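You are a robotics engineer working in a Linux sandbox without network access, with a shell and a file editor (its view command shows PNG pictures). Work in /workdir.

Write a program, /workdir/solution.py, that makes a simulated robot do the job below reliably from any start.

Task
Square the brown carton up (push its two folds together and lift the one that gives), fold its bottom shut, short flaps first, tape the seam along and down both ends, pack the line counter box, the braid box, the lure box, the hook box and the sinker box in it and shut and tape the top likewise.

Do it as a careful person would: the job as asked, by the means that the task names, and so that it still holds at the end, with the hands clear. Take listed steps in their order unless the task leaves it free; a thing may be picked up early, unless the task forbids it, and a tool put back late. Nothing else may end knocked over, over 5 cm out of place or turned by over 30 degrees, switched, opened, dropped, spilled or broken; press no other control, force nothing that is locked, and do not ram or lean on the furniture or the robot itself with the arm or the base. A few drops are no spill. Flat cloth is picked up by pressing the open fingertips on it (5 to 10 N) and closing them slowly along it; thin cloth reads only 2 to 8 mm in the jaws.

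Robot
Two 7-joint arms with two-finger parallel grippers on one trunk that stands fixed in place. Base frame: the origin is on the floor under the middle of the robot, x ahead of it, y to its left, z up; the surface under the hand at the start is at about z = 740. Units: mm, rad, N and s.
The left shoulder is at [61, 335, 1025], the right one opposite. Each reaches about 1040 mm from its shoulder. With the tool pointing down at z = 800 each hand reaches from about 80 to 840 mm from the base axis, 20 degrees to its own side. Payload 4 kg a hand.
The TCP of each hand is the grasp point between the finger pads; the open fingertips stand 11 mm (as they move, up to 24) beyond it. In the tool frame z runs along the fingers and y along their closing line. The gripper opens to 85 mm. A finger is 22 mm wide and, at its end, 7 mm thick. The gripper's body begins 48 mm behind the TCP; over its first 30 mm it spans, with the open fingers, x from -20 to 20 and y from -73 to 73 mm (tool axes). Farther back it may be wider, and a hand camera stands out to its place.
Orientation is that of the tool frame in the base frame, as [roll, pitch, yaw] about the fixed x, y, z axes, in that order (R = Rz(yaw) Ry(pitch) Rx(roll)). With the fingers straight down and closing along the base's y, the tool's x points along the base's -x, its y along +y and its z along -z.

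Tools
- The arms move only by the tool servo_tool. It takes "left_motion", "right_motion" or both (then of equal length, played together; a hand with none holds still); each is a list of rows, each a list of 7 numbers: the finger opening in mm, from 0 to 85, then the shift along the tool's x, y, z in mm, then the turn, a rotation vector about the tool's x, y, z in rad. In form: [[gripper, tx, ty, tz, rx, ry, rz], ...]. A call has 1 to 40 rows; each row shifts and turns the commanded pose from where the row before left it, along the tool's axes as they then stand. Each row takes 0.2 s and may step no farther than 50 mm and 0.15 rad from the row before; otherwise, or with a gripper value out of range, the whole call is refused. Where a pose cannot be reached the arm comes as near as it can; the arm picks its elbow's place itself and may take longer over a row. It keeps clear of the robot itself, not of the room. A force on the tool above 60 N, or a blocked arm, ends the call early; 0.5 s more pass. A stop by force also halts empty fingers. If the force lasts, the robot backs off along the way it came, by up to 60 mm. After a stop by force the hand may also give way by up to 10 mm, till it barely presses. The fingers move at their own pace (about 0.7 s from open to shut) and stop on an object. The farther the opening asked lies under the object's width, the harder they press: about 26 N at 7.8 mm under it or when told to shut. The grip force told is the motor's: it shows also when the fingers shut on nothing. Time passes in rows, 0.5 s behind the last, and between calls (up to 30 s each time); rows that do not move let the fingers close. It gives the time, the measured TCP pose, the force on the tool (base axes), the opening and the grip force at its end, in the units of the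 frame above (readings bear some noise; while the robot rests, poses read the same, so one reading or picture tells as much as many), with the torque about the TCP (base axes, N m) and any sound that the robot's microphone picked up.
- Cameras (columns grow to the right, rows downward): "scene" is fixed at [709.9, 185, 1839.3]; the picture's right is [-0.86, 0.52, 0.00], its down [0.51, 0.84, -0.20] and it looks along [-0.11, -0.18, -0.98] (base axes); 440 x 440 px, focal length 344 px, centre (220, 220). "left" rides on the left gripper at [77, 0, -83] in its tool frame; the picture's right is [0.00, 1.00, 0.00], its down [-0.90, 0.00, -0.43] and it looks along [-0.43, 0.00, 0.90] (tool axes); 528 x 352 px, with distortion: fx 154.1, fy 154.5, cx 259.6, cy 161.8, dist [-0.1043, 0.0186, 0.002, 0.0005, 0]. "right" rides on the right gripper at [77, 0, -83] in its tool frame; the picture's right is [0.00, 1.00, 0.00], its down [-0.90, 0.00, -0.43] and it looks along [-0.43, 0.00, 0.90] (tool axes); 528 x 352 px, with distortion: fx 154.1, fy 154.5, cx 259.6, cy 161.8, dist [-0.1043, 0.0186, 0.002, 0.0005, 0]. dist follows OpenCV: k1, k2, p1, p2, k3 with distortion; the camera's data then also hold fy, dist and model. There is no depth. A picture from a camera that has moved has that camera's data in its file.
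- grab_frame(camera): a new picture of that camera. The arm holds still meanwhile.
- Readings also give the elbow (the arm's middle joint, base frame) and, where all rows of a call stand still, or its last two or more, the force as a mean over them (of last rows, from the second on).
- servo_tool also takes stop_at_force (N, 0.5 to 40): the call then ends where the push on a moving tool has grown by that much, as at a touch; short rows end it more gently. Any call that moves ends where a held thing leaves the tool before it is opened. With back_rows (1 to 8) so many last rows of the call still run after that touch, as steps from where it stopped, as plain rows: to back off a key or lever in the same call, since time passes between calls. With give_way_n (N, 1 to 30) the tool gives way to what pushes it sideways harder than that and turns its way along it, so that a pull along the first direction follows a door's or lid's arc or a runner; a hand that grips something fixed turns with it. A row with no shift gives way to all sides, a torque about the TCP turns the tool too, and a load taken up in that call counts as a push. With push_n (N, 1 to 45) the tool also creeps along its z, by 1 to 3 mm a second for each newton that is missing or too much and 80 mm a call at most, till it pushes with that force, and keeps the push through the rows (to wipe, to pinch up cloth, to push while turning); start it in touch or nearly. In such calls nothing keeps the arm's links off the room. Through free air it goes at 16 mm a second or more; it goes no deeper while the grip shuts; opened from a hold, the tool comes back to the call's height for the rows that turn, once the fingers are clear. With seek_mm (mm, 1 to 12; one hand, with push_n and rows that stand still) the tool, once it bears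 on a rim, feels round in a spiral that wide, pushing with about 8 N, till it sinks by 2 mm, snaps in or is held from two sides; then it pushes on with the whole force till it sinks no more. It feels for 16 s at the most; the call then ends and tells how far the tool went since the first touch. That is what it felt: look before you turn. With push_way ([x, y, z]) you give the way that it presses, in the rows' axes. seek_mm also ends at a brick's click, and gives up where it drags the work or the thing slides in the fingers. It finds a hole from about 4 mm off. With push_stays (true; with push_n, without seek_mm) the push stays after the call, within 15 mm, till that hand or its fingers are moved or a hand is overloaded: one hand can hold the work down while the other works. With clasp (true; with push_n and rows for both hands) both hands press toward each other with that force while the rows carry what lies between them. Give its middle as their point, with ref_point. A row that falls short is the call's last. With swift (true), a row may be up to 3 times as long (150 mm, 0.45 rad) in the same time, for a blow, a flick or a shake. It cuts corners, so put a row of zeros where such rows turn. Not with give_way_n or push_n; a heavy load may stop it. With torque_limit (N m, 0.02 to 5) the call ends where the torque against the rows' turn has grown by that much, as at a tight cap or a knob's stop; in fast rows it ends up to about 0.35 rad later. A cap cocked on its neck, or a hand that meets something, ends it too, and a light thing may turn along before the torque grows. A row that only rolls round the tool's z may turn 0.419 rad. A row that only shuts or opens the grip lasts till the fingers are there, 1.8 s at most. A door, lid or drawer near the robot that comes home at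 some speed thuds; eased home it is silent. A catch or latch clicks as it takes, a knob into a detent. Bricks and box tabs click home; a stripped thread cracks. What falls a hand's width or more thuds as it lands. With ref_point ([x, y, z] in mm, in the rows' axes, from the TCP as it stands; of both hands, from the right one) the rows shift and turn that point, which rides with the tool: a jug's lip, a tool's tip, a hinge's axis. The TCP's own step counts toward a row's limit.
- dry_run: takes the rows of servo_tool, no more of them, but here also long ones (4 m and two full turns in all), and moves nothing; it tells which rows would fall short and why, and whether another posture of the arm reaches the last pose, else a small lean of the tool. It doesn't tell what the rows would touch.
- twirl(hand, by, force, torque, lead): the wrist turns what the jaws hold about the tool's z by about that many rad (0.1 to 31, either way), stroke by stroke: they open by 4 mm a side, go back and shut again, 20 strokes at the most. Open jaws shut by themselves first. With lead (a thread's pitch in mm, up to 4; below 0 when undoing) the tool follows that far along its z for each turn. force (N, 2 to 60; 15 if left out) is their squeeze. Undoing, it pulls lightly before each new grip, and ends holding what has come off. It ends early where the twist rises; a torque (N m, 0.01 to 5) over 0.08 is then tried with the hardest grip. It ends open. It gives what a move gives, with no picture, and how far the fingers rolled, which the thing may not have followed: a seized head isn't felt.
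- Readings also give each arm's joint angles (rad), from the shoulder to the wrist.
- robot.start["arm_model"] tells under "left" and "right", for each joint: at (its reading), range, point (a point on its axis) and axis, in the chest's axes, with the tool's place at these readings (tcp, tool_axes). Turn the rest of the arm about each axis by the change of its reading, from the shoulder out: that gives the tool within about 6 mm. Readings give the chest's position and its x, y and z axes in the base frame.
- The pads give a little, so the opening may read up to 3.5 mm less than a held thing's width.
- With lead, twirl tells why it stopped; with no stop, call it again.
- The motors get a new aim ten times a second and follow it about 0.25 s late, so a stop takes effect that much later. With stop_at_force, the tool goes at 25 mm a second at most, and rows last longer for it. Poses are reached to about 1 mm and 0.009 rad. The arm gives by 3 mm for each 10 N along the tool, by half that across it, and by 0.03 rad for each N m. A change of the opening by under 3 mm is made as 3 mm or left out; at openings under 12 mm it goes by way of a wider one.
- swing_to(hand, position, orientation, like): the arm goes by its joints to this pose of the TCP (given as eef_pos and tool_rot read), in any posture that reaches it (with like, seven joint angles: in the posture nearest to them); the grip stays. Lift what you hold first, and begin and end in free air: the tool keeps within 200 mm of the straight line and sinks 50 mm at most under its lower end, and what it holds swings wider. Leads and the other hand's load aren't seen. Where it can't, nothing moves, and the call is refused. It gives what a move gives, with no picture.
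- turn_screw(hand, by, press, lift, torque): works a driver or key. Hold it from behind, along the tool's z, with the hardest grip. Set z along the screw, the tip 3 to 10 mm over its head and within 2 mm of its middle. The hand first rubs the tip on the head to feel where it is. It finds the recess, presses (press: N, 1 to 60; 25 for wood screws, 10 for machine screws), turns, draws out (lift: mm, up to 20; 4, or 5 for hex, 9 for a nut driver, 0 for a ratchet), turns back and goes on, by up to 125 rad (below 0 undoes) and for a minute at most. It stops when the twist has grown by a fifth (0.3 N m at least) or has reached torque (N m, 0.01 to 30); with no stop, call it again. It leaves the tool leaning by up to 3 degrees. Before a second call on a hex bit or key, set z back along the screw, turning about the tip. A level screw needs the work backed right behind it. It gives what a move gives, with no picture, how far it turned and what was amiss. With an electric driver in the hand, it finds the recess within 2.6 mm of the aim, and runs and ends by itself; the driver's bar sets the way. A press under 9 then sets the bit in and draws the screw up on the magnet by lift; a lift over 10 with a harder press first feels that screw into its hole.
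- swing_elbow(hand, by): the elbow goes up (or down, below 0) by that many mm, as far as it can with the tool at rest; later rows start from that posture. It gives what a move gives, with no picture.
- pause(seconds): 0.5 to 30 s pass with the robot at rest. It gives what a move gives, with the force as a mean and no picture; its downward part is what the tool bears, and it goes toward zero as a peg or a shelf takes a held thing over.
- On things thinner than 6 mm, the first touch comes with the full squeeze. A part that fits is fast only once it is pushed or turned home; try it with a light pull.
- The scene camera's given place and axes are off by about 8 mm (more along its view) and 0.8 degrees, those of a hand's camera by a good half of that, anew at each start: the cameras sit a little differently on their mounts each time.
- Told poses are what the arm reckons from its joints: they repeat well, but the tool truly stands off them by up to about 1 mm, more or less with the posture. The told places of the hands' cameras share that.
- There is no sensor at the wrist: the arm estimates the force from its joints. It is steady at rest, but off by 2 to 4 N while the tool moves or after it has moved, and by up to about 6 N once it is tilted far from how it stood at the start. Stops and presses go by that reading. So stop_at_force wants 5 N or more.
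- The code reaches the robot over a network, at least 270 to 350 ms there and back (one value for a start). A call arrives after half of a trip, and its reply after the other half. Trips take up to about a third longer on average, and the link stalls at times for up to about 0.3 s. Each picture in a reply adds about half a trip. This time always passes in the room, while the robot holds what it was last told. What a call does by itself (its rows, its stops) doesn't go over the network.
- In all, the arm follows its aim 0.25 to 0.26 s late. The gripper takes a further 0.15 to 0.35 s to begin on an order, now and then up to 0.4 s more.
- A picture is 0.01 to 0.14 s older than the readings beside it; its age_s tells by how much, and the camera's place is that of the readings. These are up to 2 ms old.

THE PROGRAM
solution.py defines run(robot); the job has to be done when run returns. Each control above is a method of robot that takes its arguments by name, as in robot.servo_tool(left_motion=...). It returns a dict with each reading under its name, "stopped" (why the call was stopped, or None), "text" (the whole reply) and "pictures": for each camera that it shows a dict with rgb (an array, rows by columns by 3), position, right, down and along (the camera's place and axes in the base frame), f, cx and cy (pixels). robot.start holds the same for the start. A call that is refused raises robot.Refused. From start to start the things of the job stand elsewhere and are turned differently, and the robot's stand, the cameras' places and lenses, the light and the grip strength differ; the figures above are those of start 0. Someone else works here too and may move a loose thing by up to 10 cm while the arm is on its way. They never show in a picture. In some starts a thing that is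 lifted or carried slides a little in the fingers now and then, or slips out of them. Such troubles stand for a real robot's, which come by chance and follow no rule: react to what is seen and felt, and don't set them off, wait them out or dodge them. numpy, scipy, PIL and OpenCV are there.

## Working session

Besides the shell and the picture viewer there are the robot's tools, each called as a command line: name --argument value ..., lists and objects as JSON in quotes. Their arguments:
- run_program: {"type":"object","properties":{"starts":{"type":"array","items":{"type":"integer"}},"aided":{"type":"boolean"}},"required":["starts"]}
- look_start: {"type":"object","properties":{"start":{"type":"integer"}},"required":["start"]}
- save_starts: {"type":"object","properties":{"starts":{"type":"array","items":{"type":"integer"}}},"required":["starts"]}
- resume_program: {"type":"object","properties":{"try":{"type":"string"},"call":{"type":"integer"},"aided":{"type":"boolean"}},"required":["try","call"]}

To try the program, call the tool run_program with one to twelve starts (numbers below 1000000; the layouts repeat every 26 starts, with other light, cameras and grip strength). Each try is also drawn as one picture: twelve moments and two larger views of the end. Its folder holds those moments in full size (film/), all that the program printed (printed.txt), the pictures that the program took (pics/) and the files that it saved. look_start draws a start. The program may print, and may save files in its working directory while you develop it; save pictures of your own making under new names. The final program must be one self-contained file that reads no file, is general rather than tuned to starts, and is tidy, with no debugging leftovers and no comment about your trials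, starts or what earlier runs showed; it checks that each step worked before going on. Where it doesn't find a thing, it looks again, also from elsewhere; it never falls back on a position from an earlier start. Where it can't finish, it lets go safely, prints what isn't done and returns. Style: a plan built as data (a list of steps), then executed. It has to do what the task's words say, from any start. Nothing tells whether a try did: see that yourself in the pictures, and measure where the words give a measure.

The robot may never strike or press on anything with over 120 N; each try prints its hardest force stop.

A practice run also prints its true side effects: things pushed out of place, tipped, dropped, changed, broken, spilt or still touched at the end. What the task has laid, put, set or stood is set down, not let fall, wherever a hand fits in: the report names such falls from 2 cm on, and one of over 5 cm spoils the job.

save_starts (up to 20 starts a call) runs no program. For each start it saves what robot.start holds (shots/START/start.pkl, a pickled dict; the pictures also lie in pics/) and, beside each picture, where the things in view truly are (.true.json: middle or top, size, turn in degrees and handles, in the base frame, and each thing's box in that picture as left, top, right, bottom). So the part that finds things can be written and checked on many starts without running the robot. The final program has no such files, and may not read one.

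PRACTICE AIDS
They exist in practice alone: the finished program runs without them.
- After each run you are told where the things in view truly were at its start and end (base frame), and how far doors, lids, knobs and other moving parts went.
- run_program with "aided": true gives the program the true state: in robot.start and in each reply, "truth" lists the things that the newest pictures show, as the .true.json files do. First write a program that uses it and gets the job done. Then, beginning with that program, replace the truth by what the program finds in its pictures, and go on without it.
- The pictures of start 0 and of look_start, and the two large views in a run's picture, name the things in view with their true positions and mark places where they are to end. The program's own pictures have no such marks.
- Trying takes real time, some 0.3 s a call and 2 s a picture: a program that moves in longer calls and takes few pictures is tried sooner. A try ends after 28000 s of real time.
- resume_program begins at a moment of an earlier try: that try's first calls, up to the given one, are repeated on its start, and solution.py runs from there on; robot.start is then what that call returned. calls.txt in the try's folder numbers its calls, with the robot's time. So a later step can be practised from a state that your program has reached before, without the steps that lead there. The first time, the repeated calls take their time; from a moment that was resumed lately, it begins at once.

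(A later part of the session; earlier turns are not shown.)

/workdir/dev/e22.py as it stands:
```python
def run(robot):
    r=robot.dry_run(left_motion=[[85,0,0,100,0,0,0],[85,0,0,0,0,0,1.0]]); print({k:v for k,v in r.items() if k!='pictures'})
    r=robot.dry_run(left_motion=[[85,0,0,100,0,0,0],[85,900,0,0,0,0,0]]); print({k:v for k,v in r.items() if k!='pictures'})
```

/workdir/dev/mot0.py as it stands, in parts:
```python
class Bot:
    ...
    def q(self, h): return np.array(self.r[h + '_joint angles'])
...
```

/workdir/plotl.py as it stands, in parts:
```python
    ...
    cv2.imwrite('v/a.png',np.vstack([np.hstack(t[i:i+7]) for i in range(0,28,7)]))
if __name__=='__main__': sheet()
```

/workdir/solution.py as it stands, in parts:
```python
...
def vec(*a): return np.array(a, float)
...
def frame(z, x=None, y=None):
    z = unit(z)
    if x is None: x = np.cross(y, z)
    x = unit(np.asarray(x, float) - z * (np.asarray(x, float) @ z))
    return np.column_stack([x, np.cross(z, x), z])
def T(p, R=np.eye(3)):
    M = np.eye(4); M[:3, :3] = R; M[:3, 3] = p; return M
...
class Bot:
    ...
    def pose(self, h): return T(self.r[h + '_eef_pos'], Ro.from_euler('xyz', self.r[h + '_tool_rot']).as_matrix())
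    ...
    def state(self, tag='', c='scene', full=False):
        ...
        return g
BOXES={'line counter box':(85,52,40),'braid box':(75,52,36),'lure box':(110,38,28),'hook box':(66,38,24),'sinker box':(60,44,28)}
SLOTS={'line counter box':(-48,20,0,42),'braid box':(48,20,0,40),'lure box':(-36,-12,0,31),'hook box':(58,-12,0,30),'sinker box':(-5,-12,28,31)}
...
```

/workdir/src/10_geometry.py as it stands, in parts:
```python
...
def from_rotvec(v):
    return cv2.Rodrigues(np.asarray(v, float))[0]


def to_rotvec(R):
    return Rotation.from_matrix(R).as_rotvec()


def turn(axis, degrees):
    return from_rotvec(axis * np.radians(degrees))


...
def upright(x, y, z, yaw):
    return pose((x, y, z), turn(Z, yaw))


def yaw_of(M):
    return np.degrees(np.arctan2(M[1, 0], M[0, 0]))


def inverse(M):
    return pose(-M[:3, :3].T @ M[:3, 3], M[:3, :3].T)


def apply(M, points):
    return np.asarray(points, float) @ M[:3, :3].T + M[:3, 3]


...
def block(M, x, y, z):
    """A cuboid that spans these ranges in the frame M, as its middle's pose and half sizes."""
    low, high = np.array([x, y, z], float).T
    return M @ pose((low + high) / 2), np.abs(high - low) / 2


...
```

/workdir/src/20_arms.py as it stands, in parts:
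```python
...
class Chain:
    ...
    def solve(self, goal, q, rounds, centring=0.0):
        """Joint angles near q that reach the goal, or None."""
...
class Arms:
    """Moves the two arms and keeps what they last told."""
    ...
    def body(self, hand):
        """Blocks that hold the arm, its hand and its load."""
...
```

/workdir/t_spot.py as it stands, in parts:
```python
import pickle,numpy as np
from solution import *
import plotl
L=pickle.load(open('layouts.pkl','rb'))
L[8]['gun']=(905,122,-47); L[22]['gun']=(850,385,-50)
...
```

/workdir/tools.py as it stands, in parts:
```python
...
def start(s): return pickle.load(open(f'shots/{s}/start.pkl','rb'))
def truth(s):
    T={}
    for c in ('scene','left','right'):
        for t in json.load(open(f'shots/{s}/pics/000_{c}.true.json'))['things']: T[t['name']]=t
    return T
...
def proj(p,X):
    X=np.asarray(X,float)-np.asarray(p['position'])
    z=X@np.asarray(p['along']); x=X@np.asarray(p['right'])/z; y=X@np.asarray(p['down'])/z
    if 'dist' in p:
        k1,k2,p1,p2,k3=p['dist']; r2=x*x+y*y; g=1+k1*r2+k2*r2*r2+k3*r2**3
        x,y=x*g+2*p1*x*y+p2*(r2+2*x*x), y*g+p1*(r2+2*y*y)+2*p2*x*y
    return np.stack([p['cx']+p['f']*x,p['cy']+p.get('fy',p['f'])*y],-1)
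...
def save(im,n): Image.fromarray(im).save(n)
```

View /workdir/v/a.png

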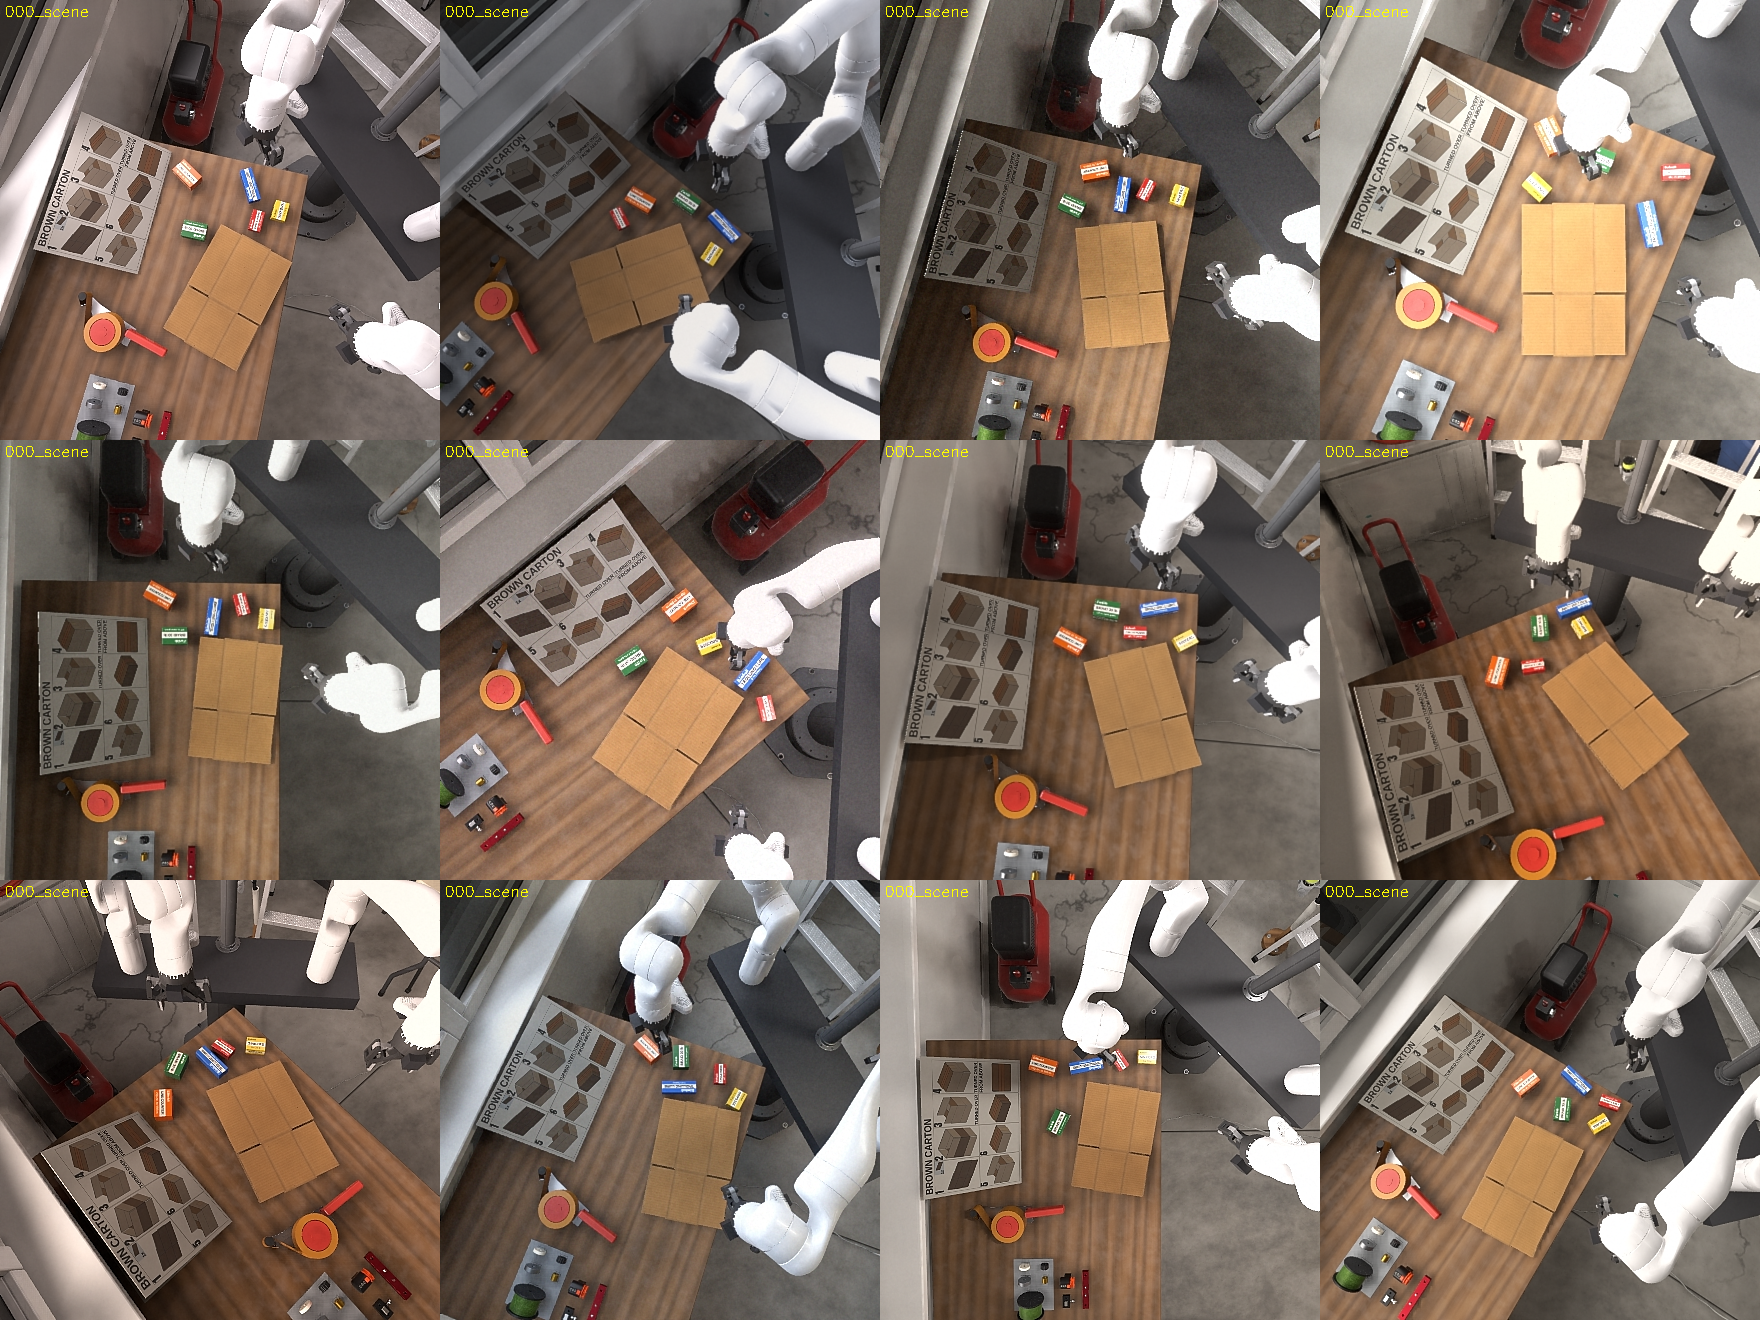

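View /workdir/v/b.png

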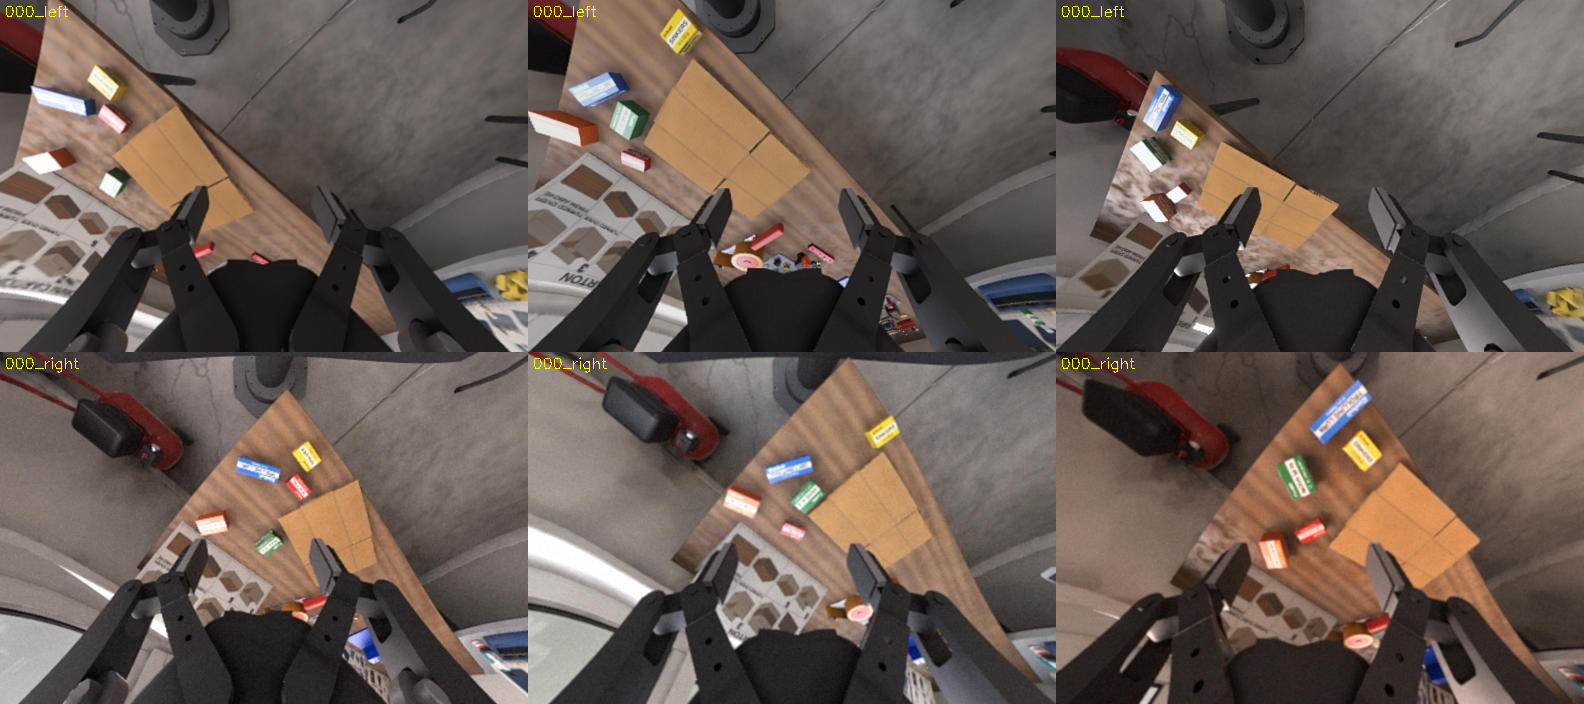

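```bash
cd /workdir; cat > /tmp/c.py <<'E'
import sys; sys.path.insert(0,'/workdir')
from tools import *
import matplotlib; matplotlib.use('Agg'); import matplotlib.pyplot as plt
L=pickle.load(open('layouts.pkl','rb'))
col={'line':'orange','brai':'g','lure':'b','hook':'r','sink':'y','wood':'brown','cart':'k','hand':'m','roll':'c'}
fig,ax=plt.subplots(2,2,figsize=(13,10))
def samp(p,P):
    uv=(proj(p,P)-0.5).astype(np.float32).reshape(1,-1,2)
    return np.log(cv2.remap(cv2.GaussianBlur(p['rgb'].astype(np.float32),(0,0),0.7),uv[...,0],uv[...,1],cv2.INTER_LINEAR)[0]+10)
def grid(c,yaw,w,h,z):
    a=np.radians(yaw); u,v=np.meshgrid(np.linspace(-w/2,w/2,12),np.linspace(-h/2,h/2,12))
    return np.stack([c[0]+u*np.cos(a)-v*np.sin(a),c[1]+u*np.sin(a)+v*np.cos(a),u*0+z],-1).reshape(-1,3)
for s in range(26):
    st=start(s); l=L[s]; a=np.radians(l['yaw']); c=l['o']+185*np.array([np.cos(a),np.sin(a)])
    for j,cam in enumerate(('scene','right')):
        p=st['pictures'][cam]
        ref=np.median(samp(p,grid(c-80*np.array([np.cos(a),np.sin(a)]),l['yaw'],150,200,750)),0)
        def put(k,v):
            d=v-ref; ax[j,0].plot(d[0]-d[1],d[1]-d[2],'.',color=col[k]); ax[j,1].plot(d.mean(),2*d[1]-d[0]-d[2],'.',color=col[k])
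        ax[j,0].plot(ref[0]-ref[1]+0.8,ref[1]-ref[2],'kx')
        for k,(cc,y,sz) in l['boxes'].items():
            v=samp(p,grid(cc,y,sz[0]*.8,sz[1]*.8,740+sz[2])); sat=v.max(1)-v.min(1); put(k[:4],np.median(v[sat>np.percentile(sat,60)],0))
        put('wood',np.median(samp(p,grid(c+240*np.array([.7,.7]),45,40,100,740)),0))
        if cam=='scene' and s not in (8,22): put('hand',np.median(samp(p,grid(l['gun'],l['gun'][2],80,8,785)),0))
plt.tight_layout(); plt.savefig('v/a.png',dpi=80)
E
python /tmp/c.py
```

```text
Traceback (most recent call last):
  File "/tmp/c.py", line 3, in <module>
    import matplotlib; matplotlib.use('Agg'); import matplotlib.pyplot as plt
    ^^^^^^^^^^^^^^^^^
ModuleNotFoundError: No module named 'matplotlib'
```

View /workdir/v/a.png

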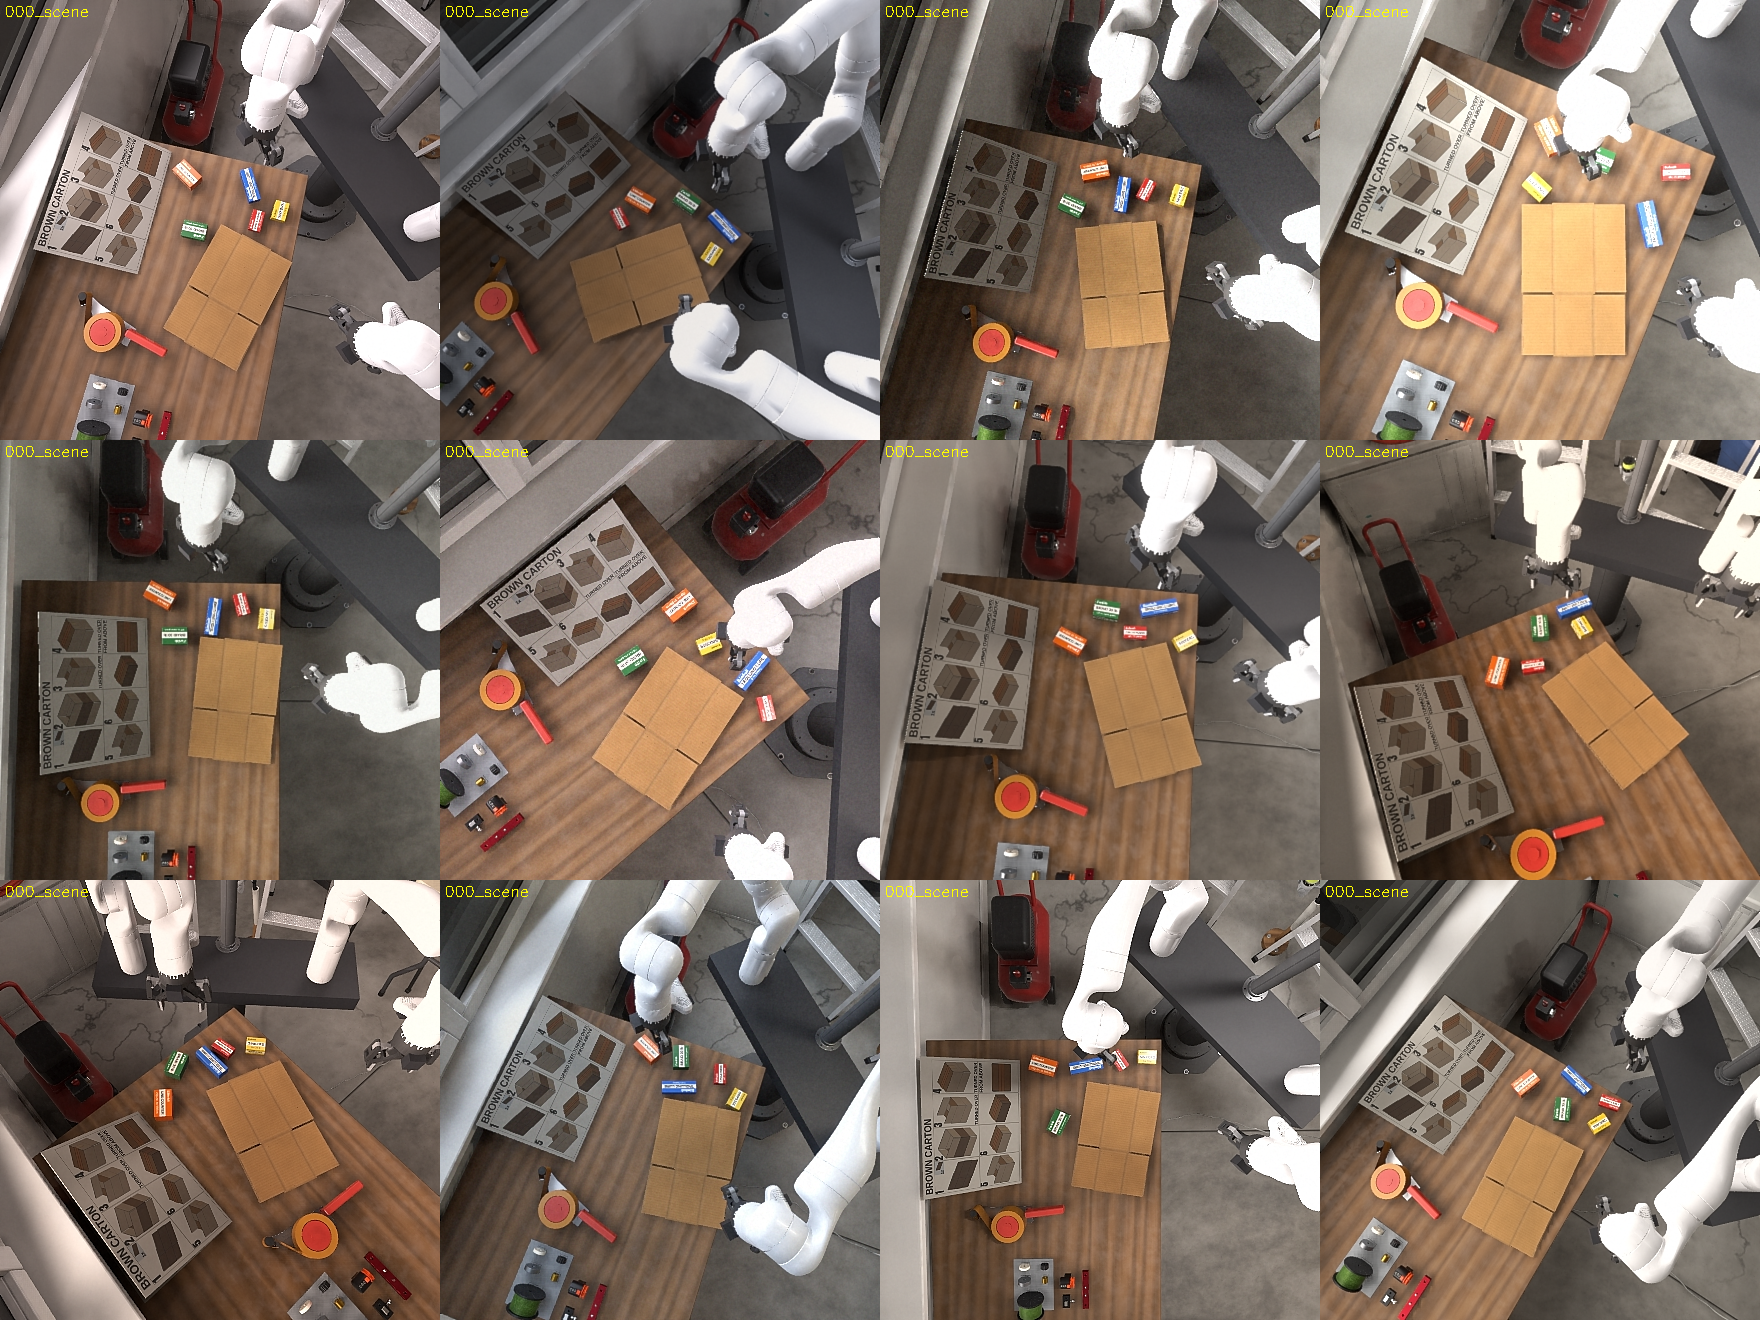

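```bash
cd /workdir; cat > /tmp/c.py <<'E'
import sys; sys.path.insert(0,'/workdir')
from tools import *
import collections
np.set_printoptions(precision=2,suppress=True,linewidth=200)
L=pickle.load(open('layouts.pkl','rb'))
D=collections.defaultdict(list)
def samp(p,P):
    uv=(proj(p,P)-0.5).astype(np.float32).reshape(1,-1,2)
    return np.log(cv2.remap(cv2.GaussianBlur(p['rgb'].astype(np.float32),(0,0),0.7),uv[...,0],uv[...,1],cv2.INTER_LINEAR)[0]+10)
def grid(c,yaw,w,h,z):
    a=np.radians(yaw); u,v=np.meshgrid(np.linspace(-w/2,w/2,12),np.linspace(-h/2,h/2,12))
    return np.stack([c[0]+u*np.cos(a)-v*np.sin(a),c[1]+u*np.sin(a)+v*np.cos(a),u*0+z],-1).reshape(-1,3)
for s in range(26):
    st=start(s); l=L[s]; a=np.radians(l['yaw']); c=l['o']+185*np.array([np.cos(a),np.sin(a)])
    for j,cam in enumerate(('scene','right')):
        p=st['pictures'][cam]
        ref=np.median(samp(p,grid(c-80*np.array([np.cos(a),np.sin(a)]),l['yaw'],150,200,750)),0)
        def put(k,d):
            D[cam,k].append([d.mean(),d[0]-d[1],d[1]-d[2],np.degrees(np.arctan2(np.sqrt(3)*(d[1]-d[2]),2*d[0]-d[1]-d[2]))%360,np.ptp(d)])
        put('cart',ref)
        for k,(cc,y,sz) in l['boxes'].items():
            v=samp(p,grid(cc,y,sz[0]*.8,sz[1]*.8,740+sz[2])); sat=v.max(1)-v.min(1); put(k[:4],np.median(v[sat>np.percentile(sat,60)],0))
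        put('wood',np.median(samp(p,grid(c+240*np.array([.7,.7]),45,40,100,740)),0))
        if cam=='scene' and s not in (8,22): put('hand',np.median(samp(p,grid(l['gun'],l['gun'][2],80,8,785)),0))
print('lum r-g g-b hue sat: 8%,50%,92%')
for k in sorted(D):
    a=np.array(D[k]); a[:,3]=(a[:,3]+60)%360-60; q=np.percentile(a,[8,50,92],axis=0); print(*k,*[' '.join(f'{v:.2f}' if i!=3 else f'{v:.0f}' for v in q[:,i])+' |' for i in range(5)])
E
python /tmp/c.py
```

```text
lum r-g g-b hue sat: 8%,50%,92%
right brai 4.65 4.84 5.30 | -0.41 -0.27 -0.15 | 0.15 0.32 0.42 | 94 113 140 | 0.16 0.36 0.43 |
right cart 4.79 5.01 5.19 | 0.22 0.28 0.32 | 0.32 0.40 0.44 | 34 36 37 | 0.54 0.68 0.75 |
right hook 4.70 4.92 5.30 | 0.36 0.76 0.94 | -0.00 0.07 0.13 | -0 4 9 | 0.36 0.82 1.05 |
right line 4.80 5.20 5.52 | 0.04 0.35 0.59 | 0.09 0.24 0.54 | 22 25 39 | 0.12 0.56 1.12 |
right lure 4.87 5.02 5.16 | -0.48 -0.38 -0.16 | -0.55 -0.46 -0.36 | 210 213 221 | 0.54 0.83 1.02 |
right sink nan nan nan | nan nan nan | nan nan nan | nan nan nan | nan nan nan |
right wood 4.35 4.76 5.01 | 0.20 0.25 0.28 | 0.16 0.22 0.29 | 25 28 32 | 0.36 0.46 0.56 |
scene brai 4.44 4.59 4.82 | -0.43 -0.30 0.12 | 0.21 0.35 0.44 | 46 112 137 | 0.27 0.39 0.53 |
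scene cart 4.76 4.92 5.04 | 0.23 0.28 0.31 | 0.34 0.40 0.45 | 34 36 38 | 0.59 0.70 0.74 |
scene hand 4.50 4.69 4.87 | 0.91 0.98 1.06 | 0.04 0.09 0.14 | 2 4 6 | 0.95 1.06 1.21 |
scene hook 4.47 4.79 4.97 | 0.29 0.69 0.93 | 0.02 0.09 0.20 | 1 5 18 | 0.31 0.81 1.02 |
scene line 4.59 4.83 5.02 | 0.38 0.58 0.69 | 0.27 0.53 0.72 | 26 28 33 | 0.67 1.14 1.44 |
scene lure 4.75 4.94 5.07 | -0.43 -0.26 -0.13 | -0.53 -0.46 -0.30 | 211 218 226 | 0.50 0.71 0.93 |
scene sink 4.78 5.02 5.35 | 0.04 0.12 0.19 | 0.28 0.78 1.08 | 46 53 57 | 0.35 0.94 1.25 |
scene wood 4.43 4.72 4.94 | 0.21 0.25 0.29 | 0.18 0.24 0.29 | 26 29 32 | 0.38 0.49 0.55 |
numpy/_core/fromnumeric.py:3860: RuntimeWarning: Mean of empty slice.
  return _methods._mean(a, axis=axis, dtype=dtype,
numpy/_core/_methods.py:136: RuntimeWarning: invalid value encountered in divide
  ret = um.true_divide(
```

```bash
cd /workdir; cat > src/30_things.py <<'E'


# ---------------------------------------------------------------- the things of the job

class Thing:
    """A shape whose state begins with x, y, z, yaw and two tilts."""
    paint = None              # hue, how far it may differ, and the least vividness

    def __init__(self, name, state, spread):
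        self.name, self.state, self.spread = name, vec(*state), vec(*spread)

    def place(self):
        x, y, z, yaw, *tilt = self.state[:6]
        return upright(x, y, z, yaw) @ pose(rotation=from_rotvec(np.radians([*tilt, 0])))

    def put(self, M):
        self.state[:4] = *M[:3, 3], yaw_of(M)
        self.state[4:6] = np.degrees(to_rotvec(turn(Z, -yaw_of(M)) @ M[:3, :3]))[:2]

    def bulk(self):
        return self.blocks()

    def rings(self):
        """Segments of round edges."""
        return np.empty((0, 2, 3))


class Box(Thing):
    def __init__(self, name, size, paint):
        super().__init__(name, (0, 0, TABLE + size[2] / 2, 0, 0, 0), (20, 20, 0, 20, 0, 0))
        self.size, self.paint = vec(*size), paint

    def blocks(self):
        return [(self.place(), self.size / 2)]


class Gun(Thing):
    """The tape gun on its side: x runs from the handle to the nose, and the origin is in the roll's middle."""
    paint = (4, 10, 0.6)
    ROLLER = vec(105, -59.5, 0)

    def __init__(self):
        super().__init__('tape gun', (0, 0, TABLE + 29, 0, 0, 0), (20, 20, 0, 20, 0, 0))

    def blocks(self):
        return [block(self.place(), (-188, -62), (-41, -19), (-16, 16)),
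                block(self.place(), (-25, 25), (-25, 25), (-24, 24))][:1]

    def bulk(self):
        M = self.place()
        return self.blocks() + [block(M, (-54, 54), (-54, 54), (-29, 26)), block(M, (-62, 118), (-72, -20), (-29, 28))]

    def rings(self):
        around = np.column_stack([cos(np.arange(0, 361, 15)), sin(np.arange(0, 361, 15)), np.zeros(25)])
        circles = [apply(self.place(), around * radius + 24 * Z) for radius in (37, 54)]
        return np.concatenate([np.stack([points[:-1], points[1:]], axis=1) for points in circles])


class Carton(Thing):
    """The carton: x runs along its long walls and z along its tube.

    After the pose its state holds the angle between the walls, then how far the flaps at +x, +y, -x and -y
    are folded, first the four towards +z.  While it lies, the pose is that of its lower long wall's near edge.
    """
    paint = (36, 5, 0.5)
    BOARD, FLAP = 4, 76
    LENGTH, WIDTH = 220, 150
    HINGE = (47, 51)          # height of the short and the long flaps' hinges over the middle

    def __init__(self):
        super().__init__('carton', (0, 0, TABLE + 4, 0, 0, 0, 2) + (0,) * 8, (20, 20, 0, 20) + (0,) * 11)
        self.lying = True

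    @property
    def angle(self):
        return self.state[6]

    @property
    def flaps(self):
        return self.state[7:11]

    def middle(self):
        if not self.lying:
            return self.place()
        return self.place() @ pose(vec(self.LENGTH - self.WIDTH * cos(self.angle), 0, self.WIDTH * sin(self.angle)) / 2,
                                   turn(X, -90))

    def blocks(self):
        K, across = self.middle(), vec(cos(self.angle), sin(self.angle), 0)
        parts = []
        for side in range(4):
            sign, long = (1 if side < 2 else -1), side % 2
            along, out = (X, Y) if long else (across, np.cross(across, Z))
            half = (self.WIDTH, self.LENGTH)[long] / 2
            centre = sign * (self.WIDTH / 2 * across if long else self.LENGTH / 2 * X)
            wall = K @ pose(centre + sign * out * self.BOARD / 2, frame(Z, sign * out))
            parts.append((wall, vec(self.BOARD / 2, half, self.HINGE[long])))
            for up, folded in ((1, self.state[7 + side]), (-1, self.state[11 + side])):
                hinge = wall @ pose(up * self.HINGE[long] * Z, turn(Y, -up * folded))
                parts.append((hinge @ pose(up * self.FLAP / 2 * Z), vec(self.BOARD / 2, half - 2.5, self.FLAP / 2)))
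        return parts
E
cat > src/40_sight.py <<'E'


# ---------------------------------------------------------------- sight

MOUNT_SPREAD = {'scene': vec(6, 6, 12, 0.6, 0.6, 0.6), 'left': vec(3, 3, 5, 0.4, 0.4, 0.4),
                'right': vec(3, 3, 5, 0.4, 0.4, 0.4)}
EDGES = np.array([[np.roll((end, a, b), k) for end in (-1, 1)] for k in range(3) for a in (-1, 1) for b in (-1, 1)])
FACES = np.array([np.roll((a, b, side), k) for k in range(3) for side in (-1, 1)
                  for a in (-0.7, 0, 0.7) for b in (-0.7, 0, 0.7)])


def first_hit(origin, ways, blocks):
    """After how many lengths of each way a ray from the origin first meets a block."""
    first = np.full(len(ways), np.inf)
    for M, half in blocks:
        start, step = (origin - M[:3, 3]) @ M[:3, :3], 1 / (ways @ M[:3, :3] + 1e-12)
        a, b = (-half - start) * step, (half - start) * step
        near, far = np.minimum(a, b).max(1), np.maximum(a, b).min(1)
        first = np.where((near < far) & (near > 0), np.minimum(first, near), first)
    return first


def sample(image, pixels, how=cv2.INTER_LINEAR):
    """The image's values at pixels; 0 outside it."""
    flat = np.clip(pixels, -9, 9999).astype(np.float32).reshape(-1, 2)
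    padded = np.pad(flat, ((0, 256 - len(flat) % 256), (0, 0))).reshape(-1, 256, 2)
    values = cv2.remap(image, padded, None, how).reshape(padded.size // 2, -1)[:len(flat)]
    return values.reshape(pixels.shape[:-1] + image.shape[2:])


def blur(image, sigma):
    return cv2.GaussianBlur(image.astype(np.float32), (0, 0), sigma)


def wires(thing):
    """All edges of a thing as segments."""
    return np.concatenate([apply(M, EDGES * half) for M, half in thing.blocks()] + [thing.rings()])


class View:
    """One picture, with the camera's place and the parts that the arms hide."""

    def __init__(self, camera, picture, mounts, arms):
        self.camera, self.mounts = camera, mounts
        self.told = pose(picture['position'], frame(vec(*picture['along']), vec(*picture['right'])))
        self.focus = vec(picture['f'], picture.get('fy', picture['f']))
        self.centre = vec(picture['cx'], picture['cy']) - 0.5
        self.warp = vec(*picture.get('dist', (0,) * 5))
        self.rgb = blur(picture['rgb'], 0.6)
        red, green, blue = logs = np.log(blur(self.rgb, 0.6) + 10).transpose(2, 0, 1)
        self.hue = np.degrees(np.arctan2(3 ** 0.5 * (green - blue), 2 * red - green - blue))
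        self.vivid = np.ptp(logs, axis=0)
        tones = self.rgb @ np.float32([[0.33, 1.2, 0], [0.34, -1.2, 1.2], [0.33, 0, -1.2]])
        light = blur(tones[..., 0], 2)[..., None] + 25
        self.slopes = [cv2.Sobel(tones, -1, *way, scale=1 / 8) / light for way in ((1, 0), (0, 1))]
        rows, columns = np.mgrid[:len(red):4, :len(red[0]):4]
        depth = first_hit(self.place()[:3, 3], self.rays(np.dstack([columns, rows]) + 1.5).reshape(-1, 3), arms)
        depth = cv2.erode(np.minimum(depth, 9999).reshape(rows.shape).astype(np.float32), np.ones((3, 3)))
        self.free = np.pad(depth.repeat(4, 0).repeat(4, 1)[4:len(red) - 4, 4:len(red[0]) - 4], 4)
        self.ridges = None

    def place(self):
        mount = self.mounts[self.camera]
        return self.told @ pose(mount[:3], from_rotvec(np.radians(mount[3:])))

    def bend(self, flat):
        k1, k2, p1, p2, k3 = self.warp
        x, y = flat[..., 0], flat[..., 1]
        r = x * x + y * y
        gain = 1 + r * (k1 + r * (k2 + r * k3)) + 2 * (p1 * y + p2 * x)
        return np.stack([x * gain + p2 * r, y * gain + p1 * r], axis=-1)

    def pixels(self, points):
        seen = apply(inverse(self.place()), points)
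        flat = np.clip(seen[..., :2] / np.maximum(seen[..., 2:], 1), -4, 4)
        return self.centre + self.focus * self.bend(flat)

    def rays(self, pixels):
        flat = bent = (pixels - self.centre) / self.focus
        for _ in range(12):
            flat = flat + 0.7 * np.clip(bent - self.bend(flat), -0.3, 0.3)
        ways = np.concatenate([flat, np.ones_like(flat[..., :1])], axis=-1)
        return ways / np.linalg.norm(ways, axis=-1, keepdims=True) @ self.place()[:3, :3].T

    def shows(self, points, blocks=()):
        """Which points are in the picture and hidden neither by an arm nor by blocks."""
        eye = self.place()[:3, 3]
        ways = points - eye
        before_arms = sample(self.free, self.pixels(points), cv2.INTER_NEAREST) > np.linalg.norm(ways, axis=-1)
        slim = [(M, half - 0.7) for M, half in blocks]
        return before_arms & (first_hit(eye, ways.reshape(-1, 3), slim) > 1).reshape(before_arms.shape)

    def painted(self, paint):
        """How well each pixel fits a colour, from 0 to 1."""
        hue, spread, vivid = paint
        off = (self.hue - hue + 180) % 360 - 180
        return (np.clip(1.6 - np.abs(off) / spread, 0, 1) * np.clip(5 * self.vivid / vivid - 4, 0, 1)).astype(np.float32)

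    def ridge_maps(self):
        """For eight directions, how much more an edge shows near each pixel than around it."""
        if self.ridges is None:
            steep = [np.linalg.norm(cos(a) * self.slopes[0] + sin(a) * self.slopes[1], axis=-1)
                     for a in np.arange(8) * 22.5]
            clear = [np.maximum(steep[k] - steep[k - 4], 0) for k in range(8)]
            clear = [value / (value + 0.05) for value in clear]
            self.ridges = [blur(value, 1.2) - blur(value, 5) for value in clear]
        return self.ridges

    def edge_spots(self, thing, others=(), spacing=5):
        """Spots on the edges of a thing that should show, as numbers of segments and shares of their length."""
        eye, segments, blocks = self.place()[:3, 3], wires(thing), thing.blocks()
        wanted = []
        for M, half in blocks:
            sides = EDGES.mean(axis=1)
            facing = ((sides * apply(inverse(M), eye) > half) & (sides != 0)).sum(axis=1)
            wanted += list((facing == 1) | ((facing == 2) & (half.min() > 3)))
        wanted = np.r_[wanted, np.ones(len(segments) - len(wanted))] * (np.linalg.norm(np.diff(segments, axis=1)[:, 0], axis=1) > 6)
        length = np.linalg.norm(np.diff(self.pixels(segments), axis=1)[:, 0], axis=1)
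        counts = (np.minimum(length / spacing + 0.5, 80 / spacing) * wanted).astype(int)
        number = np.repeat(np.arange(len(segments)), counts)
        share = np.concatenate([(np.arange(n) + 0.5) / n for n in counts])
        shown = self.shows(along(segments, number, share), blocks + list(others))
        return number[shown], share[shown]

    def normals(self, segments, number, share):
        step = self.pixels(along(segments, number, share + 0.01)) - self.pixels(along(segments, number, share))
        return step[:, ::-1] * (1, -1) / (np.linalg.norm(step, axis=1, keepdims=True) + 1e-9)

    def face_spots(self, thing, others=()):
        blocks = thing.blocks()
        points = np.concatenate([apply(M, FACES * half) for M, half in blocks])
        return points[self.shows(points, blocks + list(others))]

    def nearest_edges(self, pixels, normals, reach):
        """Along each normal: how far off the clearest edge within reach is, and how clear, from 0 to 1."""
        offsets = np.arange(-reach - 0.5, reach + 0.6, 0.5)
        spots = (pixels[:, None, None] + offsets[:, None, None] * normals[:, None, None]
                 + vec(-1.5, 0, 1.5)[:, None] * (normals[:, ::-1] * (1, -1))[:, None, None])
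        steep = np.linalg.norm(sum(sample(slope, spots).mean(axis=2) * normals[:, k, None, None]
                                   for k, slope in enumerate(self.slopes)), axis=-1)
        before, here, after = steep[:, :-2], steep[:, 1:-1], steep[:, 2:]
        clear = here ** 2 / (here ** 2 + 0.03 ** 2) * ((here >= before) & (here > after))
        peak = offsets[1:-1] + 0.25 * (after - before) / np.maximum(2 * here - before - after, 1e-9)
        best = np.arange(len(pixels)), np.argmax(clear * here ** 0.3 * np.exp(-(offsets[1:-1] / reach) ** 2), axis=1)
        return np.clip(peak[best], -reach, reach), clear[best]


def along(segments, number, share):
    return segments[number, 0] + share[:, None] * (segments[number, 1] - segments[number, 0])


def search(thing, views, span, step, turns, others=()):
    """Shift and turn a thing, on a grid, to where its edges and its colour show best."""
    line = np.arange(-span, span + 0.1, step)
    shifts = np.array([(x, y, 0) for x in line for y in line])[:, None]
    colours = [view.painted(thing.paint) for view in views]
    first, best = thing.state.copy(), (-np.inf, None)
    for turned in turns:
        thing.state[3] = first[3] + turned
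        segments, marks = wires(thing), np.zeros(len(shifts))
        for view, colour in zip(views, colours):
            number, share = view.edge_spots(thing, others, 8)
            normals, points = view.normals(segments, number, share), along(segments, number, share)
            direction = np.round(np.degrees(np.arctan2(normals[:, 1], normals[:, 0])) / 22.5).astype(int) % 8
            pixels, faces = view.pixels(points + shifts), view.face_spots(thing, others)
            marks += sum(sample(ridge, pixels[:, direction == k]).sum(axis=1)
                         for k, ridge in enumerate(view.ridge_maps())) / (len(points) + 10)
            marks += 0.1 * sample(colour, view.pixels(faces + shifts)).sum(axis=1) / (len(faces) + 5)
        if marks.max() > best[0]:
            best = marks.max(), thing.state + np.pad(shifts[marks.argmax(), 0], (0, len(first) - 3))
    thing.state = best[1]


def refine(things, views, others=(), reaches=(4, 3, 2, 1.5, 1.5), mounts=None):
    """Fit the states of things, and with mounts the cameras' too, to the edges in the pictures."""
    unknowns = [(thing.state, k, spread) for thing in things for k, spread in enumerate(thing.spread) if spread]
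    unknowns += [(mounts[name], k, spread) for name in mounts or () for k, spread in enumerate(MOUNT_SPREAD[name])]
    spreads = np.array([spread for _, _, spread in unknowns])
    expected = np.array([values[k] for values, k, _ in unknowns])
    expected[len(unknowns) - 6 * len(mounts or ()):] = 0
    for reach in reaches:
        sights, aims, weights = [], [], []
        for thing in things:
            segments = wires(thing)
            rest = list(others) + [part for other in things if other is not thing for part in other.blocks()]
            for view in views:
                spots = view.edge_spots(thing, rest)
                normals, pixels = view.normals(segments, *spots), view.pixels(along(segments, *spots))
                offsets, clear = view.nearest_edges(pixels, normals, reach)
                sights.append((thing, view, spots, normals))
                aims.append((pixels * normals).sum(axis=1) + offsets)
                weights.append(clear)

        def across():
            segments = {thing: wires(thing) for thing in things}
            return np.concatenate([(view.pixels(along(segments[thing], *spots)) * normals).sum(axis=1)
                                   for thing, view, spots, normals in sights])

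        now, slopes = across(), []
        for values, k, spread in unknowns:
            values[k] += 0.01 * spread
            slopes.append((across() - now) / 0.01)
            values[k] -= 0.01 * spread
        J, misses, step = np.array(slopes).T, np.concatenate(aims) - now, np.zeros(len(unknowns))
        strayed = (np.array([values[k] for values, k, _ in unknowns]) - expected) / spreads
        for _ in range(5):
            weight = np.concatenate(weights) / (1 + ((misses - J @ step) / (0.3 * reach)) ** 2)
            step = np.linalg.solve(J.T @ (J * weight[:, None]) + np.eye(len(step)), J.T @ (weight * misses) - strayed)
        for (values, k, spread), change in zip(unknowns, step):
            values[k] += change * spread


def agreement(thing, views, others=()):
    """The shares of a thing's edges and of its colour that the pictures bear out."""
    segments, edges, colours = wires(thing), [np.zeros(6)], [np.zeros(2)]
    for view in views:
        spots = view.edge_spots(thing, others)
        offsets, clear = view.nearest_edges(view.pixels(along(segments, *spots)), view.normals(segments, *spots), 2.5)
        edges.append(clear * np.exp(-offsets ** 2))
        colours.append(sample(view.painted(thing.paint), view.pixels(view.face_spots(thing, others))))
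    return np.concatenate(edges).mean(), np.concatenate(colours).mean()


def patches(thing, views, size, others=()):
    """Places on the table's level at which the pictures show most of a thing's colour, the likeliest first."""
    x, y = np.mgrid[150:1250:6.0, -550:750:6.0]
    points = np.dstack([x, y, np.full_like(x, thing.state[2] + 8)])
    shown = [view.shows(points, others) for view in views]
    colour = sum(sample(view.painted(thing.paint), view.pixels(points)) * mask for view, mask in zip(views, shown))
    heat = blur(colour / (sum(shown) + 0.5), size / 6)
    peaks = (heat == cv2.dilate(heat, np.ones((9, 9)))) & (heat > max(0.02, 0.3 * heat.max()))
    return points[peaks][np.argsort(-heat[peaks])][:4, :2]


def find(thing, views, size, turns, others=()):
    """Look for a thing all over the table; gives the agreement at the best place."""
    first, best = thing.state.copy(), ((0, 0), thing.state.copy())
    for patch in patches(thing, views, size, others):
        thing.state = np.r_[patch, first[2], 0, first[4:]]
        search(thing, views, 18 + 6 * (size // 30), 6, turns, others)
        refine([thing], views, others)
        marks = agreement(thing, views, others)
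        if marks[0] * min(marks[1], 0.3) > best[0][0] * min(best[0][1], 0.3):
            best = marks, thing.state
    thing.state = best[1]
    return best[0]
E
cat > mk.sh <<'E'
#!/bin/bash
# mk.sh: final; mk.sh dev [exp.py]: with the shim
cd /workdir
if [ "$1" = dev ]; then shift
{ cat src/*.py; python3 - <<'P'
import pickle
d=pickle.load(open('/workdir/shots/0/start.pkl','rb'))
print('\nSTART0 =',{k:d[k] for k in ('arm_model','chest position','chest axes')})
P
cat dev/shim.py "$@"; } > solution.py
else cat src/*.py > solution.py; fi
cat src/*.py > lib.py
python3 -m py_compile solution.py
E
chmod +x mk.sh; cp solution.py old_solution.py; sed -i 's/from solution/from old_solution/' t_flat.py t_spot.py; cat src/*.py > lib.py
cat > t_see.py <<'E'
import sys,time,pickle,types
from lib import *
import tools
np.set_printoptions(precision=1,suppress=True,linewidth=200)
def draw(v,things,sc=3,others=()):
    im=cv2.resize(np.clip(v.rgb,0,255).astype(np.uint8),None,fx=sc,fy=sc,interpolation=cv2.INTER_CUBIC); allp=[]
    m=cv2.resize((v.free<9000).astype(np.uint8),None,fx=sc,fy=sc,interpolation=0); im[(cv2.dilate(m,np.ones((3,3)))-m)>0]=(255,0,255)
    for t in things:
        p=(v.pixels(along(wires(t),*v.edge_spots(t,others)))+0.5)*sc-0.5; allp.append(p)
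        for q in p: cv2.circle(im,tuple((q*16).astype(int)),16,(0,255,255),-1,cv2.LINE_AA,4)
    p=np.concatenate(allp)
    if len(p)==0: return im[:10,:10]
    a=np.maximum(p.min(0)-25,0).astype(int); b=(p.max(0)+25).astype(int)
    return im[a[1]:b[1],a[0]:b[0]]
def sheet(ims,cols,name='v/a.png',size=None):
    if size: ims=[cv2.resize(i,None,fx=size/max(i.shape),fy=size/max(i.shape),interpolation=cv2.INTER_AREA) for i in ims]
    H=max(i.shape[0] for i in ims);W=max(i.shape[1] for i in ims)
    ims=[np.pad(i,((0,H-i.shape[0]),(0,W-i.shape[1]),(0,0))) for i in ims]
    while len(ims)%cols: ims.append(ims[0]*0)
    tools.save(np.vstack([np.hstack(ims[i:i+cols]) for i in range(0,len(ims),cols)]),name)
B={'line counter box':((85,52,40),(27,7,0.8)),'braid box':((75,52,36),(120,45,0.25)),'lure box':((110,38,28),(217,25,0.4)),'hook box':((66,38,24),(4,11,0.5)),'sinker box':((60,44,28),(54,10,0.6))}
if __name__=='__main__':
  L=pickle.load(open('layouts.pkl','rb'))
  for s in map(int,sys.argv[1:]):
    t0=time.time(); st=tools.start(s); T=tools.truth(s); A=Arms(types.SimpleNamespace(start=st),None)
    mounts={c:np.zeros(6) for c in MOUNT_SPREAD}
    V=[View(c,p,mounts,A.body('left')+A.body('right')) for c,p in st['pictures'].items()]
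    c=Carton(); 
    c.state[2]=744
    out=[]
    # flat: search about its middle
    l=L[s]; c.state[[0,1,3]]=*(l['o']+150*np.array([cos(l['yaw']),sin(l['yaw'])])+5),l['yaw']+2
    search(c,V,24,6,range(-6,7,3)); refine([c],V); things=[c]
    for k,(sz,paint) in B.items():
        b=Box(k,sz,paint); m=find(b,V,14,range(0,180,12),c.blocks()); things.append(b)
    g=Gun(); m=find(g,V,25,range(0,360,6))
    refine(things,V,mounts=mounts); refine(things,V,mounts=mounts); refine([g],V)
    e=lambda b:(np.linalg.norm(b.state[:2]-T[b.name]['centre'][:2]).round(1),round((b.state[3]-T[b.name]['yaw']+90)%180-90)) if b.name in T else (-1,0)
    ag=lambda t:'%d/%d'%tuple(100*np.array(agreement(t,V)))
    print(s,(apply(c.place(),(-150,0,0))[:2]-l['o']),round(c.state[3]-l['yaw'],1),ag(c),*['| %.0f,%d '%e(b)+ag(b) for b in things[1:]],'| gun',g.state[[0,1,3]].round(),ag(g),round(time.time()-t0))
  sheet([draw(v,things+[g],2) for v in V],3)
E
python t_see.py 0 2 4
```

```text
0 [ 2.3 -0.6] 0.5 63/76 | 520,7 38/25 | 2,0 69/32 | 2,1 74/44 | 458,8 37/86 | 2,1 68/62 | gun [1063.  107.  298.] 27/34 6
2 [-3.4  2.2] -0.5 62/86 | 3,0 63/54 | 2,0 70/51 | 14,1 53/55 | 505,-66 36/92 | 1,1 64/78 | gun [1061.   49.  295.] 26/43 5
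4 [0.8 0.3] -0.4 55/84 | 1,0 79/42 | 15,0 47/31 | 26,-1 52/31 | 445,70 36/64 | 2,0 68/64 | gun [964. 144. 316.] 29/10 5
```

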